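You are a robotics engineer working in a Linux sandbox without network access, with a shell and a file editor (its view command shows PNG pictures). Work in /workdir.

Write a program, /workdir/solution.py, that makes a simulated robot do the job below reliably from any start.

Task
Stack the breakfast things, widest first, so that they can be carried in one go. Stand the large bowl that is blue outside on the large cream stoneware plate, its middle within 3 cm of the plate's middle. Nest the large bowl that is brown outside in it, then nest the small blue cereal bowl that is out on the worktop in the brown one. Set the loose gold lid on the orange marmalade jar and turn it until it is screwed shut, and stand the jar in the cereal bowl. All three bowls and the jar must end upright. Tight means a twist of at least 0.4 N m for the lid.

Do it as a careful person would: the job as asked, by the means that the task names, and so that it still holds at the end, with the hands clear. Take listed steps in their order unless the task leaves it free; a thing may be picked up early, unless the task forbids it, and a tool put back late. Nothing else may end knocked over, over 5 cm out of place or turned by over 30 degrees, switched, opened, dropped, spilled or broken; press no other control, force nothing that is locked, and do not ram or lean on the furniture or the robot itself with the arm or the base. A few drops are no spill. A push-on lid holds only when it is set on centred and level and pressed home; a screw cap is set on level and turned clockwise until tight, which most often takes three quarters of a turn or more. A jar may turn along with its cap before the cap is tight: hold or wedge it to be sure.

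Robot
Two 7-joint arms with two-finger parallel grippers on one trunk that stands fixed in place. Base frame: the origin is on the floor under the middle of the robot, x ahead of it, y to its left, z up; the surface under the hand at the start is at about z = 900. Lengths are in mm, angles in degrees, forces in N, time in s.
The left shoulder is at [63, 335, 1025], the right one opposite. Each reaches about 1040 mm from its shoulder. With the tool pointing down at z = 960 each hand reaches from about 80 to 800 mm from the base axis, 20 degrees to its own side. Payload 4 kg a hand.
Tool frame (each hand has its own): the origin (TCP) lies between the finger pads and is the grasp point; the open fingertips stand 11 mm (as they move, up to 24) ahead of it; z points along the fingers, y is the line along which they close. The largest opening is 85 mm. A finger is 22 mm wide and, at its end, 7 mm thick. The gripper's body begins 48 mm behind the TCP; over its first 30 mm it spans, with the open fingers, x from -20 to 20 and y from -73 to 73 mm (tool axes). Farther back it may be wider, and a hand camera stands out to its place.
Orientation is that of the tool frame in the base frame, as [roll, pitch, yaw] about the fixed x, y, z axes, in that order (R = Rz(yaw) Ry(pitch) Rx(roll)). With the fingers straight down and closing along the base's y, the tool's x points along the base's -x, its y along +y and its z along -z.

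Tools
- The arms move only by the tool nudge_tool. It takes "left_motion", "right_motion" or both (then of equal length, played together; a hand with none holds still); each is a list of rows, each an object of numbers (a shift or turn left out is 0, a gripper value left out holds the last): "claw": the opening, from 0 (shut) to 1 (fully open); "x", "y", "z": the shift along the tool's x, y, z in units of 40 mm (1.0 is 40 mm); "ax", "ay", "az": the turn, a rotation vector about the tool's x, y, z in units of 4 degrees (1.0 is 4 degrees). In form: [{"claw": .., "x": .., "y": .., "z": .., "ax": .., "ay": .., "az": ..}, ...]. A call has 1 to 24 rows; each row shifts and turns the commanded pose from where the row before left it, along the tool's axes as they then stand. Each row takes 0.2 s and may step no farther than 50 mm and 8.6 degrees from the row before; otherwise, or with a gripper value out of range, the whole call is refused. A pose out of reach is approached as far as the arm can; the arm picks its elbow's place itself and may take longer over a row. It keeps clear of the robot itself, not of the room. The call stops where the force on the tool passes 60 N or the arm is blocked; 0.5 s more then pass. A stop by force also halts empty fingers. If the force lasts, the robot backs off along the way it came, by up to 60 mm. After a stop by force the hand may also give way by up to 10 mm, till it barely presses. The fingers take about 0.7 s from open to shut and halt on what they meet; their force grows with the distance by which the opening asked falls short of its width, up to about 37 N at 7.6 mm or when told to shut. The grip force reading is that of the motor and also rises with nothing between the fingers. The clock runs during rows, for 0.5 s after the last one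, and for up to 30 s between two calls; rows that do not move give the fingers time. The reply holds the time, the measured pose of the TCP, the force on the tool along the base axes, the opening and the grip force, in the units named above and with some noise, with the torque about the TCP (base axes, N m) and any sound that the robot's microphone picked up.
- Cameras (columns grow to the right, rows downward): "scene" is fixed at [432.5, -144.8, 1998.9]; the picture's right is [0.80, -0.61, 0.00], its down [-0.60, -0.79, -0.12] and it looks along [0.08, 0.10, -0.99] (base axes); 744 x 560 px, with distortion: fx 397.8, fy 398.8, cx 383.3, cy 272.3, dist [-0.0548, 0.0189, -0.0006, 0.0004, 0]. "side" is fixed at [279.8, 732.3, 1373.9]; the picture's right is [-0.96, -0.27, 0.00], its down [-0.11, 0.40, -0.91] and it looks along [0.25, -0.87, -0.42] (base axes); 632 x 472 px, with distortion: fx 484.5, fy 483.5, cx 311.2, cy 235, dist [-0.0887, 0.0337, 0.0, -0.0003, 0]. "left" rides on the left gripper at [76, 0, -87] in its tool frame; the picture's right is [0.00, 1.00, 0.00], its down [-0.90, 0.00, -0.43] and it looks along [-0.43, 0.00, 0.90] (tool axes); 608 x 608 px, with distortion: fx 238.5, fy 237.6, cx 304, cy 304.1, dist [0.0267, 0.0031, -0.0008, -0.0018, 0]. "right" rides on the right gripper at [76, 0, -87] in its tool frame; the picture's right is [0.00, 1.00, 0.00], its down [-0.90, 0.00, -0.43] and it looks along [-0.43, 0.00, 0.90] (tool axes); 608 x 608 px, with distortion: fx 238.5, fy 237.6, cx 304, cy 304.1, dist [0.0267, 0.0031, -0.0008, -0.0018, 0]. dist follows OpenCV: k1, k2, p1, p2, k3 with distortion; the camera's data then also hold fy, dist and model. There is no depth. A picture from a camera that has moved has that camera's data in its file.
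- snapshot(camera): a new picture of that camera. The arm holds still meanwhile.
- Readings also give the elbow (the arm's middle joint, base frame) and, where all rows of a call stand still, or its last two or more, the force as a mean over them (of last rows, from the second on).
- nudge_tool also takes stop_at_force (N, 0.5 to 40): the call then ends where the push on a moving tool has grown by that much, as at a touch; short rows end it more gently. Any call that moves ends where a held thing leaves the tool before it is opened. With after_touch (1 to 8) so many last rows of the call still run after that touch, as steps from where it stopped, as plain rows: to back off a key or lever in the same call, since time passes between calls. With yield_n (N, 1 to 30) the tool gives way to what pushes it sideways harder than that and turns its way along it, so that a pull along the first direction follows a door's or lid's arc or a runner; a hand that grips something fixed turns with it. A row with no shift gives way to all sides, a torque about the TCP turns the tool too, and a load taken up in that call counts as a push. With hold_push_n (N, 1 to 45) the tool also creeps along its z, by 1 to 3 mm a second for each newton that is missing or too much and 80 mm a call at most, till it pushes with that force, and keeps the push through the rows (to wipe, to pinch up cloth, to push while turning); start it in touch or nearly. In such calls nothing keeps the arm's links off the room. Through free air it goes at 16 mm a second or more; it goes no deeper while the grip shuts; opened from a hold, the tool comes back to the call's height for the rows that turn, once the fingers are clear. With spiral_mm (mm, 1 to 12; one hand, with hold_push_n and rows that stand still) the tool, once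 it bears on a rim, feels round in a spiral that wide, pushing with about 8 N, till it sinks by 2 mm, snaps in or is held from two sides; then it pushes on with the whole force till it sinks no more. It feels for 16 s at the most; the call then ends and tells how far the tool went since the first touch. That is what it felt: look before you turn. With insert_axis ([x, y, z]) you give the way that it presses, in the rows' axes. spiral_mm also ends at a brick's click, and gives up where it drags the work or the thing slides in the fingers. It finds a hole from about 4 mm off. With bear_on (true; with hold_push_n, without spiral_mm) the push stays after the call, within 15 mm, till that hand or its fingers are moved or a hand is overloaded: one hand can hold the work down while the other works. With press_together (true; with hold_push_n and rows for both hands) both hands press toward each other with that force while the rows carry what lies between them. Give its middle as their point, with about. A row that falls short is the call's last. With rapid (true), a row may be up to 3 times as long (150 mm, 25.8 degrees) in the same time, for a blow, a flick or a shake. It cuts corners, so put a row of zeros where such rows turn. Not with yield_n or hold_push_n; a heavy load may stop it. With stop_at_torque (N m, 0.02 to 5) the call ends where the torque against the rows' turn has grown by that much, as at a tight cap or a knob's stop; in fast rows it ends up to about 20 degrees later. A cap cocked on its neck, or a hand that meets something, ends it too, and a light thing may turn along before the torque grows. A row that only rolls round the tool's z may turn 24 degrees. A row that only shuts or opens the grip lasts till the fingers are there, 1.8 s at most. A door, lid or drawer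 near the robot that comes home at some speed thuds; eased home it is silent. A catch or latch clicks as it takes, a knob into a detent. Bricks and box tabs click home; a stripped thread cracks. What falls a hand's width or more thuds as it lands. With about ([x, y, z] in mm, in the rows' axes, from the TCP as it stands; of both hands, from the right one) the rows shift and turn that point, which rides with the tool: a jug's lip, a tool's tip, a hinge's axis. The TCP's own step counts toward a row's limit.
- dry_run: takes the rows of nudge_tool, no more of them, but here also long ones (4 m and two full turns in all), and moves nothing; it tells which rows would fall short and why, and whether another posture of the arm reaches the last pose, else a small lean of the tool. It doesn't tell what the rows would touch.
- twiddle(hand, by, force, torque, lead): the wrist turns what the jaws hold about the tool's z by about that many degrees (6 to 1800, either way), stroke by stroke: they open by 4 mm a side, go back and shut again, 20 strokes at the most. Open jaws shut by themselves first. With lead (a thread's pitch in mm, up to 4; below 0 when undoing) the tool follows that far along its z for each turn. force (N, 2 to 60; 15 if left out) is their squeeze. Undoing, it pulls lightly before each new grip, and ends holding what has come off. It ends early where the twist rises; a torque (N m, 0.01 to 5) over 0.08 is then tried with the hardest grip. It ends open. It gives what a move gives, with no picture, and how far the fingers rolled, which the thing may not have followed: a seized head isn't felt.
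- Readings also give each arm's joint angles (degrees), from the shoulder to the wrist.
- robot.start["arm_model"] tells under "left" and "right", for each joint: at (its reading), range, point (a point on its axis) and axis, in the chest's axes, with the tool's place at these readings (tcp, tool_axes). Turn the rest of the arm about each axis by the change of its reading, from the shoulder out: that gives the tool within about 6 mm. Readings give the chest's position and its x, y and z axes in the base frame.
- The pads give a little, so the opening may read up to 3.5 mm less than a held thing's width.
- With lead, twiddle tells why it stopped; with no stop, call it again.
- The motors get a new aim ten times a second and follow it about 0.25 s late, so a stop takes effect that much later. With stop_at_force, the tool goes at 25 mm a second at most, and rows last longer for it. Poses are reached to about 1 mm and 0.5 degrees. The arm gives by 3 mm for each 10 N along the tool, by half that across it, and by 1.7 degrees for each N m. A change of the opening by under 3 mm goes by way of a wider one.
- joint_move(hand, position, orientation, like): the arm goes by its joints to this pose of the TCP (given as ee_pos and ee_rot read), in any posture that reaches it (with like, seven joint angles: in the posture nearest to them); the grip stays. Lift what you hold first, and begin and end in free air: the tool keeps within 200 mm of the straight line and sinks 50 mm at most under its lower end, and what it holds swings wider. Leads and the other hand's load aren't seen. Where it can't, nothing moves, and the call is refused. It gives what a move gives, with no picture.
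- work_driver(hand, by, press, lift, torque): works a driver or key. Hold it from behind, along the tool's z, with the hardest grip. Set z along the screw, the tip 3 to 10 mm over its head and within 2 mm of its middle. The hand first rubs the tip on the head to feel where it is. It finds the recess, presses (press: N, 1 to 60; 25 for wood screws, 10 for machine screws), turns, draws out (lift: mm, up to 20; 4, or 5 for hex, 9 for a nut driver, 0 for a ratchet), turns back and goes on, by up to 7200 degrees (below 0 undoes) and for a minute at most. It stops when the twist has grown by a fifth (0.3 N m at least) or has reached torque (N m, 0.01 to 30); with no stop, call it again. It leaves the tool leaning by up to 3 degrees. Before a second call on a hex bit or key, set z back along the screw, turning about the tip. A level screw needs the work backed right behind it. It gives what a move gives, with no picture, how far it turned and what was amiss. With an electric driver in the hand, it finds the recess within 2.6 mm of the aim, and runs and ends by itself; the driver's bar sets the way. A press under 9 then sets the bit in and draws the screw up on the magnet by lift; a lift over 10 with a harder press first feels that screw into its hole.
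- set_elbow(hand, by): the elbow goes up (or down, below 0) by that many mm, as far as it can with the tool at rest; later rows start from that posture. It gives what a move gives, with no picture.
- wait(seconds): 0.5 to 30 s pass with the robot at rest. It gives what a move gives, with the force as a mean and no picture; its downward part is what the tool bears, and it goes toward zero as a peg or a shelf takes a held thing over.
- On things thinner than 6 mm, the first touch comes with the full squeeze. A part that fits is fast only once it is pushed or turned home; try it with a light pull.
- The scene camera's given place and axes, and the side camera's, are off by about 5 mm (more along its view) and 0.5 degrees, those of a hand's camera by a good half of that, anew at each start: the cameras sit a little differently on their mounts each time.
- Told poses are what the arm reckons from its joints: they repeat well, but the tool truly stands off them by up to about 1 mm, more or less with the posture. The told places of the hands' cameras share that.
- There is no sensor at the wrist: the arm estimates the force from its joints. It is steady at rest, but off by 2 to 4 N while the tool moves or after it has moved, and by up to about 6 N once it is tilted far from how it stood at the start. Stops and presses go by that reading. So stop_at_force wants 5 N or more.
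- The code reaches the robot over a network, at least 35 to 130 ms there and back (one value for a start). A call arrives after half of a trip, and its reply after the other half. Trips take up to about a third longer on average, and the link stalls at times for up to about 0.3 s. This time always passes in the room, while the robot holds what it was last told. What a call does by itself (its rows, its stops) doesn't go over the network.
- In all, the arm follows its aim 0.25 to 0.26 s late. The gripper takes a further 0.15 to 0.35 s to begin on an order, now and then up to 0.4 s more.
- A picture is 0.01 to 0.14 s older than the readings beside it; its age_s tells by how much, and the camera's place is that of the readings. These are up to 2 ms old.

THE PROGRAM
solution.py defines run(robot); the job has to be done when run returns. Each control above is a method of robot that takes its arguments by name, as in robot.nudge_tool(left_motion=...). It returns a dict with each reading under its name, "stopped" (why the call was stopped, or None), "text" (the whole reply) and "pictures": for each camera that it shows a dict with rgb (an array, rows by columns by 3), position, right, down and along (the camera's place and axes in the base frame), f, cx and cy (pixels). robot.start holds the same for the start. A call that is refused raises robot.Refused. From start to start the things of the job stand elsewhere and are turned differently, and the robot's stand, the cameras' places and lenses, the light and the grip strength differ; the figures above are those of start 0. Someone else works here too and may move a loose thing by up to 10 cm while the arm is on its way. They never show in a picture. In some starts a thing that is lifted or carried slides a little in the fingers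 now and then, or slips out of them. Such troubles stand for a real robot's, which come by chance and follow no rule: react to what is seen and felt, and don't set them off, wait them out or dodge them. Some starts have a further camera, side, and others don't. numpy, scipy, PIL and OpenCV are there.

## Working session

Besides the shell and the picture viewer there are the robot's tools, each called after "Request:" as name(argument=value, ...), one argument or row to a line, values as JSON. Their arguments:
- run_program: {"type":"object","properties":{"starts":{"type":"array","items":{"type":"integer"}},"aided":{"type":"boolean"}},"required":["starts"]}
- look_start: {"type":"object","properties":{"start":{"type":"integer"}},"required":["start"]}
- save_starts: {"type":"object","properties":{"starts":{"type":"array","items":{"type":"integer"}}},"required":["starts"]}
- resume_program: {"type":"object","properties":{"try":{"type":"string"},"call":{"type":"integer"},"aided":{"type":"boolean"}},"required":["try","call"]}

Start 0 reads:
time_s: 0.0
left_ee_pos: [337.6, 165.9, 1226.2]
left_ee_rot: [180.0, 0.0, -180.0]
left_contact_force: [0.0, 0.0, 0.0]
left_torque: [0.0, 0.0, 0.0]
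left_opening: 85.2
left_finger_force: 0.0
left_joint angles: [33.1, 2.9, 3.0, 70.3, -0.2, 106.8, 149.9]
left_elbow: [81.0, 322.9, 1445.2]
right_ee_pos: [326.7, -185.9, 1190.7]
right_ee_rot: [-180.0, -0.1, -180.0]
right_contact_force: [0.0, 0.0, 0.0]
right_torque: [0.0, 0.0, 0.0]
right_opening: 85.2
right_finger_force: 0.1
right_joint angles: [26.1, -0.7, -1.9, 80.7, -0.1, 100.1, 151.9]
right_elbow: [57.0, -337.0, 1446.0]
chest position: [-0.1, 0.1, 1024.7]
chest axes: [[1.0, -0.0002, 0.0], [0.0002, 1.0, 0.0], [0.0, 0.0, 1.0]]
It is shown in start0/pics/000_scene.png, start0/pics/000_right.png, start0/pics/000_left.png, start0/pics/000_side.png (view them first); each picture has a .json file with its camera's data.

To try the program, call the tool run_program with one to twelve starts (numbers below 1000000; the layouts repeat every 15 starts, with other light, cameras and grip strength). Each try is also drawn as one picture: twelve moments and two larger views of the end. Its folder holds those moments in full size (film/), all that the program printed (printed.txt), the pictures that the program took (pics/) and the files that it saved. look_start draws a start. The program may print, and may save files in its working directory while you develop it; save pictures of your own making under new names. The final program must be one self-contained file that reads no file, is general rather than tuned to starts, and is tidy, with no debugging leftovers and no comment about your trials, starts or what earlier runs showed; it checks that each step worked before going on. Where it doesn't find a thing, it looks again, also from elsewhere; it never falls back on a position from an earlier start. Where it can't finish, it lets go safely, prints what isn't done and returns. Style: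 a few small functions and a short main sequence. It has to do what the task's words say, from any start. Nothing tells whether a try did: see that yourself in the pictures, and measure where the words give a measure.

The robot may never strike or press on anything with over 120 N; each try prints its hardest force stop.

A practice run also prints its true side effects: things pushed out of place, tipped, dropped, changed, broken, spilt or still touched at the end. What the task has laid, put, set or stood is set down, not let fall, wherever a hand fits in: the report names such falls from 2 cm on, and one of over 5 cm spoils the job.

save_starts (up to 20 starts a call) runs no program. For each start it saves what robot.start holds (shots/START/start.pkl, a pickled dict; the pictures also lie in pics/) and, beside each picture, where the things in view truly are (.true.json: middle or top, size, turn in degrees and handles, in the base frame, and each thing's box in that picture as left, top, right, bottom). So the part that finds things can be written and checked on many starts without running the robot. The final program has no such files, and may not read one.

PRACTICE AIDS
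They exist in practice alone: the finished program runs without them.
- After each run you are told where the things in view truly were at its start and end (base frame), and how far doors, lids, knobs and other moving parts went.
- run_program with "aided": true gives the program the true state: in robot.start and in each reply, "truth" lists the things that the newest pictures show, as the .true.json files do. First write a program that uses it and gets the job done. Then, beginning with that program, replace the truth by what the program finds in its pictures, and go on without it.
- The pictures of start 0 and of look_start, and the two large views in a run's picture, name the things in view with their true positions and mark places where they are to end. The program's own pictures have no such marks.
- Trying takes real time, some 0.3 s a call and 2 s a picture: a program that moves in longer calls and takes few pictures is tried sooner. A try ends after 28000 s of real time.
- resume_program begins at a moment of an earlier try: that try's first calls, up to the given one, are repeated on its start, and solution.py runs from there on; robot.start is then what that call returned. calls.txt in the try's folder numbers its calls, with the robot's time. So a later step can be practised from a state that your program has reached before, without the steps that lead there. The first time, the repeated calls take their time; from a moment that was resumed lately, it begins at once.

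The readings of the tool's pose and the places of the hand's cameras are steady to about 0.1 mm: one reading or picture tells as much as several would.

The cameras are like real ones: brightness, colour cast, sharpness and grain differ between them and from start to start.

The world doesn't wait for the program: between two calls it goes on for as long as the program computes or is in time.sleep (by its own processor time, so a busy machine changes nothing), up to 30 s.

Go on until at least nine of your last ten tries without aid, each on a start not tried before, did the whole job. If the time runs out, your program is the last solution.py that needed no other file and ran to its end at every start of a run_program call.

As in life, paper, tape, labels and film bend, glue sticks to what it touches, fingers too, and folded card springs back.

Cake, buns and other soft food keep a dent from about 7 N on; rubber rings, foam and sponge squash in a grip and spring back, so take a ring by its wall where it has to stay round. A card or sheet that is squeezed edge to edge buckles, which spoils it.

```bash
cd /workdir && ls -laR . | head -50 && cat start0/pics/*.json && nproc && free -g && python3 -c "import cv2, scipy, numpy, sys; print(cv2.__version__, scipy.__version__, numpy.__version__, sys.version)"; pip list 2>/dev/null
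```

```text
.:
total 16
drwxr-xr-x  4 agent agent 4096 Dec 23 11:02 .
drwxr-xr-x 22 root  root  4096 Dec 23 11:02 ..
drwxr-xr-x  2 agent agent 4096 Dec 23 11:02 pics
drwxr-xr-x  3 agent agent 4096 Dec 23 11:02 start0

./pics:
total 8
drwxr-xr-x 2 agent agent 4096 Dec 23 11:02 .
drwxr-xr-x 4 agent agent 4096 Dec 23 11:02 ..

./start0:
total 12
drwxr-xr-x 3 agent agent 4096 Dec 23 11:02 .
drwxr-xr-x 4 agent agent 4096 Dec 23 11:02 ..
drwxr-xr-x 2 agent agent 4096 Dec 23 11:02 pics

./start0/pics:
total 1980
drwxr-xr-x 2 agent agent   4096 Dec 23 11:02 .
drwxr-xr-x 3 agent agent   4096 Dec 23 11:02 ..
-rw-r--r-- 1 agent agent    270 Jan  1  1970 000_left.json
-rw-r--r-- 1 agent agent 469047 Jan  1  1970 000_left.png
-rw-r--r-- 1 agent agent    271 Jan  1  1970 000_right.json
-rw-r--r-- 1 agent agent 409776 Jan  1  1970 000_right.png
-rw-r--r-- 1 agent agent    275 Jan  1  1970 000_scene.json
-rw-r--r-- 1 agent agent 676563 Jan  1  1970 000_scene.png
-rw-r--r-- 1 agent agent    273 Jan  1  1970 000_side.json
-rw-r--r-- 1 agent agent 434782 Jan  1  1970 000_side.png
{"position": [262.1, 165.4, 1313.5], "right": [-0.0016, 1.0, 0.0002], "down": [0.9023, 0.0014, 0.431], "along": [0.431, 0.0009, -0.9023], "f": 238.5, "cx": 304.0, "cy": 304.1, "fy": 237.6, "dist": [0.0267, 0.0031, -0.0008, -0.0018, 0], "model": "radial", "age_s": 0.137}{"position": [249.8, -185.0, 1277.0], "right": [-0.0011, 1.0, -0.0001], "down": [0.903, 0.001, 0.4297], "along": [0.4297, 0.0003, -0.903], "f": 238.5, "cx": 304.0, "cy": 304.1, "fy": 237.6, "dist": [0.0267, 0.0031, -0.0008, -0.0018, 0], "model": "radial", "age_s": 0.109}{"position": [432.5, -144.8, 1998.9], "right": [0.7958, -0.6056, 0.0], "down": [-0.6009, -0.7896, -0.1241], "along": [0.0752, 0.0987, -0.9923], "f": 397.8, "cx": 383.3, "cy": 272.3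, "fy": 398.8, "dist": [-0.0548, 0.0189, -0.0006, 0.0004, 0], "model": "radial", "age_s": 0.13}{"position": [279.8, 732.3, 1373.9], "right": [-0.9625, -0.2712, 0.0], "down": [-0.1135, 0.4028, -0.9082], "along": [0.2463, -0.8742, -0.4184], "f": 484.5, "cx": 311.2, "cy": 235.0, "fy": 483.5, "dist": [-0.0887, 0.0337, 0.0, -0.0003, 0], "model": "radial", "age_s": 0.118}2
               total        used        free      shared  buff/cache   available
Mem:               3           0           3           0           0           3
Swap:              0           0           0
4.12.0 1.16.1 2.3.5 3.13.15 (main, Aug  5 2026, 12:25:43) [GCC 15.3.0]
```

View /workdir/start0/pics/000_scene.png

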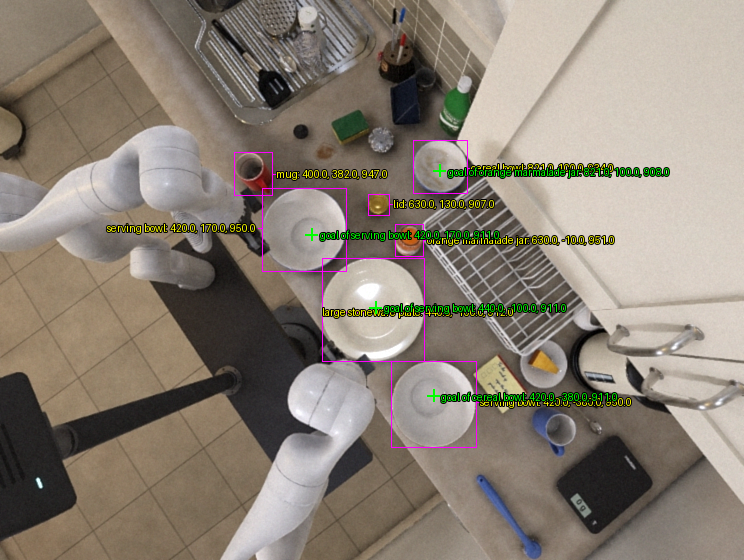

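View /workdir/start0/pics/000_right.png

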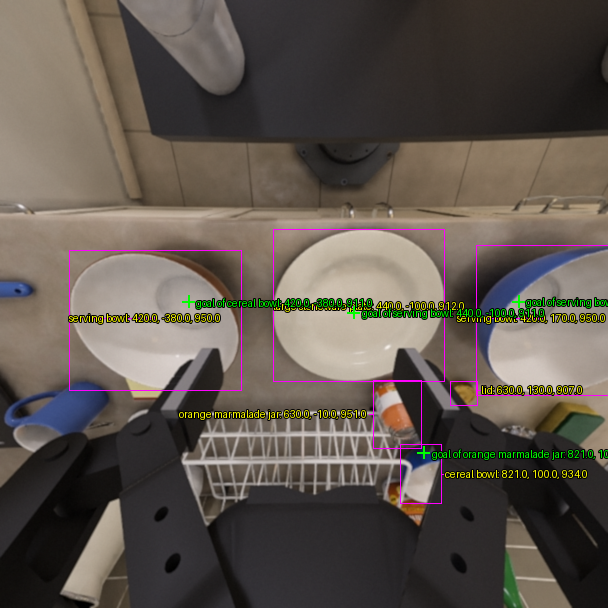

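View /workdir/start0/pics/000_left.png

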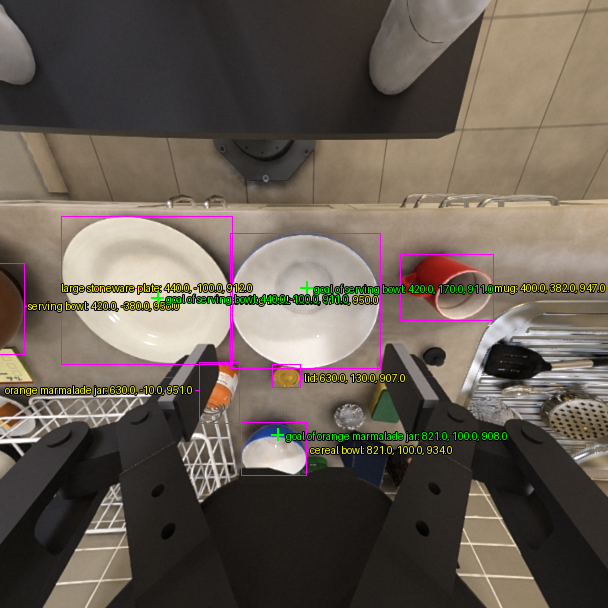

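View /workdir/start0/pics/000_side.png

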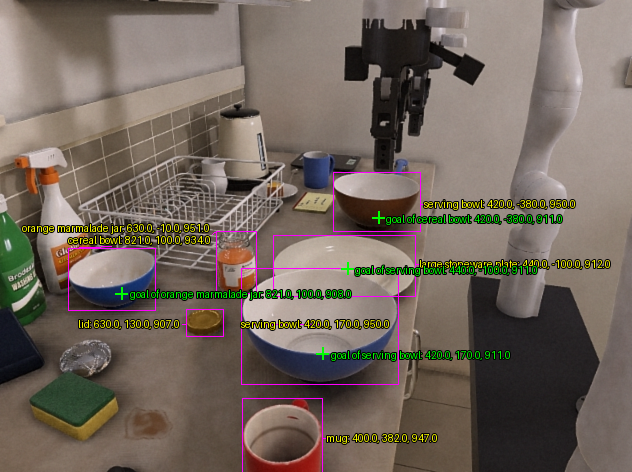

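Request:
save_starts(
  starts=[0,1,2,3,4,5,6,7,8,9,10,11,12,13,14,15,16,17,18,19],
)

```text
shots/0: start.pkl, pics/000_scene.true.json, pics/000_right.true.json, pics/000_left.true.json, pics/000_side.true.json
shots/1: start.pkl, pics/000_scene.true.json, pics/000_right.true.json, pics/000_left.true.json, pics/000_side.true.json
shots/2: start.pkl, pics/000_scene.true.json, pics/000_right.true.json, pics/000_left.true.json, pics/000_side.true.json
shots/3: start.pkl, pics/000_scene.true.json, pics/000_right.true.json, pics/000_left.true.json, pics/000_side.true.json
shots/4: start.pkl, pics/000_scene.true.json, pics/000_right.true.json, pics/000_left.true.json, pics/000_side.true.json
shots/5: start.pkl, pics/000_scene.true.json, pics/000_right.true.json, pics/000_left.true.json, pics/000_side.true.json
shots/6: start.pkl, pics/000_scene.true.json, pics/000_right.true.json, pics/000_left.true.json, pics/000_side.true.json
shots/7: start.pkl, pics/000_scene.true.json, pics/000_right.true.json, pics/000_left.true.json, pics/000_side.true.json
shots/8: start.pkl, pics/000_scene.true.json, pics/000_right.true.json, pics/000_left.true.json, pics/000_side.true.json
shots/9: start.pkl, pics/000_scene.true.json, pics/000_right.true.json, pics/000_left.true.json, pics/000_side.true.json
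shots/10: start.pkl, pics/000_scene.true.json, pics/000_right.true.json, pics/000_left.true.json, pics/000_side.true.json
shots/11: start.pkl, pics/000_scene.true.json, pics/000_right.true.json, pics/000_left.true.json, pics/000_side.true.json
shots/12: start.pkl, pics/000_scene.true.json, pics/000_right.true.json, pics/000_left.true.json, pics/000_side.true.json
shots/13: start.pkl, pics/000_scene.true.json, pics/000_right.true.json, pics/000_left.true.json, pics/000_side.true.json
shots/14: start.pkl, pics/000_scene.true.json, pics/000_right.true.json, pics/000_left.true.json, pics/000_side.true.json
shots/15: start.pkl, pics/000_scene.true.json, pics/000_right.true.json, pics/000_left.true.json, pics/000_side.true.json
shots/16: start.pkl, pics/000_scene.true.json, pics/000_right.true.json, pics/000_left.true.json, pics/000_side.true.json
shots/17: start.pkl, pics/000_scene.true.json, pics/000_right.true.json, pics/000_left.true.json, pics/000_side.true.json
shots/18: start.pkl, pics/000_scene.true.json, pics/000_right.true.json, pics/000_left.true.json, pics/000_side.true.json
shots/19: start.pkl, pics/000_scene.true.json, pics/000_right.true.json, pics/000_left.true.json, pics/000_side.true.json
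```

```bash
cd /workdir && ls shots/0 shots/0/pics && cat shots/0/pics/000_scene.true.json && python3 -c "
import pickle
d=pickle.load(open('shots/0/start.pkl','rb'))
for k,v in d.items():
    if k=='pictures':
        for c,p in v.items(): print(c,{a:(b if a!='rgb' else b.shape) for a,b in p.items()})
    else: print(k,':',v)
"
```

```text
shots/0:
pics
start.pkl

shots/0/pics:
000_left.json
000_left.png
000_left.true.json
000_right.json
000_right.png
000_right.true.json
000_scene.json
000_scene.png
000_scene.true.json
000_side.json
000_side.png
000_side.true.json
{"time_s": 0.0, "things": [{"name": "serving bowl", "centre": [420.0, 170.0, 950.0], "size": [220.0, 217.0, 100.0], "yaw": -90.0, "tilt": 0, "foot_top_z": [900.0, 1000.0], "box": [262, 188, 346, 271]}, {"name": "large stoneware plate", "centre": [440.0, -100.0, 912.0], "size": [279.0, 279.0, 24.0], "yaw": -90.0, "tilt": 0, "foot_top_z": [900.0, 924.0], "box": [322, 258, 424, 361]}, {"name": "serving bowl", "centre": [420.0, -380.0, 950.0], "size": [210.0, 207.0, 100.0], "yaw": -90.0, "tilt": 0, "foot_top_z": [900.0, 1000.0], "box": [391, 361, 476, 447]}, {"name": "serving bowl", "top": [420.0, 170.0, 908.0], "size": [77.0, 77.0], "yaw": -90.0}, {"name": "cereal bowl", "centre": [821.0, 100.0, 934.0], "size": [150.0, 148.0, 68.0], "yaw": -83.0, "tilt": 0, "foot_top_z": [900.0, 968.0], "box": [413, 140, 467, 193]}, {"name": "serving bowl brown", "top": [420.0, -380.0, 908.0], "size": [73.0, 73.0], "yaw": -90.0}, {"name": "orange marmalade jar", "centre": [630.0, -10.0, 951.0], "size": [72.0, 72.0, 103.0], "yaw": -90.0, "tilt": 0, "foot_top_z": [900.0, 1003.0], "box": [395, 224, 423, 256]}, {"name": "dirty bowl", "top": [821.0, 100.0, 908.0], "size": [54.0, 54.0], "yaw": -83.0}, {"name": "mug", "centre": [400.0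, 382.0, 947.0], "size": [116.0, 78.0, 95.0], "yaw": -90.0, "tilt": 0, "foot_top_z": [900.0, 995.0], "handles": [[400.0, 328.0, 955.0]], "box": [234, 152, 272, 195]}, {"name": "lid", "centre": [630.0, 130.0, 907.0], "size": [61.0, 61.0, 14.0], "yaw": -90.0, "tilt": 0, "foot_top_z": [900.0, 914.0], "box": [368, 194, 389, 215]}]}stopped : None
text : time_s: 0.0
left_ee_pos: [337.6, 165.9, 1226.2]
left_ee_rot: [180.0, 0.0, -180.0]
left_contact_force: [0.0, 0.0, 0.0]
left_torque: [0.0, 0.0, 0.0]
left_opening: 85.2
left_finger_force: 0.0
left_joint angles: [33.1, 2.9, 3.0, 70.3, -0.2, 106.8, 149.9]
left_elbow: [81.0, 322.9, 1445.2]
right_ee_pos: [326.7, -185.9, 1190.7]
right_ee_rot: [-180.0, -0.1, -180.0]
right_contact_force: [0.0, 0.0, 0.0]
right_torque: [0.0, 0.0, 0.0]
right_opening: 85.2
right_finger_force: 0.1
right_joint angles: [26.1, -0.7, -1.9, 80.7, -0.1, 100.1, 151.9]
right_elbow: [57.0, -337.0, 1446.0]
chest position: [-0.1, 0.1, 1024.7]
chest axes: [[1.0, -0.0002, 0.0], [0.0002, 1.0, 0.0], [0.0, 0.0, 1.0]]
time_s : 0.0
left_ee_pos : [337.6, 165.9, 1226.2]
left_ee_rot : [180.0, 0.0, -180.0]
left_contact_force : [0.0, 0.0, 0.0]
left_torque : [0.0, 0.0, 0.0]
left_opening : 85.2
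left_finger_force : 0.0
left_joint angles : [33.1, 2.9, 3.0, 70.3, -0.2, 106.8, 149.9]
left_elbow : [81.0, 322.9, 1445.2]
right_ee_pos : [326.7, -185.9, 1190.7]
right_ee_rot : [-180.0, -0.1, -180.0]
right_contact_force : [0.0, 0.0, 0.0]
right_torque : [0.0, 0.0, 0.0]
right_opening : 85.2
right_finger_force : 0.1
right_joint angles : [26.1, -0.7, -1.9, 80.7, -0.1, 100.1, 151.9]
right_elbow : [57.0, -337.0, 1446.0]
chest position : [-0.1, 0.1, 1024.7]
chest axes : [[1.0, -0.0002, 0.0], [0.0002, 1.0, 0.0], [0.0, 0.0, 1.0]]
scene {'position': array([ 432.5, -144.8, 1998.9]), 'right': array([ 0.7958, -0.6056,  0.    ]), 'down': array([-0.6009, -0.7896, -0.1241]), 'along': array([ 0.0752,  0.0987, -0.9923]), 'f': 397.8, 'cx': 383.3, 'cy': 272.3, 'fy': 398.8, 'dist': array([-0.0548,  0.0189, -0.0006,  0.0004,  0.    ]), 'model': 'radial', 'age_s': 0.13, 'rgb': (560, 744, 3)}
right {'position': array([ 249.8, -185. , 1277. ]), 'right': array([-1.1e-03,  1.0e+00, -1.0e-04]), 'down': array([0.903 , 0.001 , 0.4297]), 'along': array([ 4.297e-01,  3.000e-04, -9.030e-01]), 'f': 238.5, 'cx': 304.0, 'cy': 304.1, 'fy': 237.6, 'dist': array([ 0.0267,  0.0031, -0.0008, -0.0018,  0.    ]), 'model': 'radial', 'age_s': 0.109, 'rgb': (608, 608, 3)}
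left {'position': array([ 262.1,  165.4, 1313.5]), 'right': array([-1.6e-03,  1.0e+00,  2.0e-04]), 'down': array([0.9023, 0.0014, 0.431 ]), 'along': array([ 4.310e-01,  9.000e-04, -9.023e-01]), 'f': 238.5, 'cx': 304.0, 'cy': 304.1, 'fy': 237.6, 'dist': array([ 0.0267,  0.0031, -0.0008, -0.0018,  0.    ]), 'model': 'radial', 'age_s': 0.137, 'rgb': (608, 608, 3)}
side {'position': array([ 279.8,  732.3, 1373.9]), 'right': array([-0.9625, -0.2712,  0.    ]), 'down': array([-0.1135,  0.4028, -0.9082]), 'along': array([ 0.2463, -0.8742, -0.4184]), 'f': 484.5, 'cx': 311.2, 'cy': 235.0, 'fy': 483.5, 'dist': array([-0.0887,  0.0337,  0.    , -0.0003,  0.    ]), 'model': 'radial', 'age_s': 0.118, 'rgb': (472, 632, 3)}
arm_model : {'left': {'at': [33.09, 2.87, 3.02, 70.35, -0.16, 106.79, 149.87], 'range': [[-175.0, 175.0], [-126.0, 126.0], [-175.0, 175.0], [2.0, 145.0], [-175.0, 175.0], [-117.0, 117.0], [-175.0, 175.0]], 'point': [[60.0, 330.0, -128.4], [62.9, 334.5, 0.0], [75.2, 334.1, 210.1], [80.9, 322.8, 420.2], [250.3, 217.2, 480.4], [337.9, 166.2, 511.0], [337.8, 166.0, 343.5]], 'axis': [[0.0, 0.0, -1.0], [0.546, 0.8378, 0.0], [0.0419, -0.0273, 0.9987], [0.5011, 0.8654, 0.0026], [0.8281, -0.4804, 0.2888], [0.5018, 0.865, -0.0001], [-0.0001, 0.0, -1.0]], 'slides': [False, False, False, False, False, False, False], 'tcp': [337.8, 166.0, 201.5], 'tool_axes': [[-1.0, -0.0002, 0.0001], [-0.0002, 1.0, 0.0], [-0.0001, 0.0, -1.0]]}, 'right': {'at': [26.14, -0.75, -1.93, 80.73, -0.05, 100.1, 151.89], 'range': [[-175.0, 175.0], [-126.0, 126.0], [-175.0, 175.0], [2.0, 145.0], [-175.0, 175.0], [-117.0, 117.0], [-175.0, 175.0]], 'point': [[60.0, -330.0, -128.4], [62.4, -334.8, 0.0], [62.7, -341.8, 210.4], [57.3, -337.3, 420.7], [235.4, -235.1, 457.0], [327.3, -185.9, 475.4], [327.0, -185.8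, 308.0]], 'axis': [[0.0, 0.0, 1.0], [-0.4405, 0.8977, 0.0], [0.0117, 0.0057, -0.9999], [-0.4704, 0.8824, -0.0004], [-0.8689, -0.4633, -0.174], [-0.4706, 0.8824, 0.0005], [0.0015, 0.0002, 1.0]], 'slides': [False, False, False, False, False, False, False], 'tcp': [326.8, -185.8, 165.9], 'tool_axes': [[-1.0, 0.0006, 0.0015], [0.0006, 1.0, -0.0002], [-0.0015, -0.0002, -1.0]]}}
```

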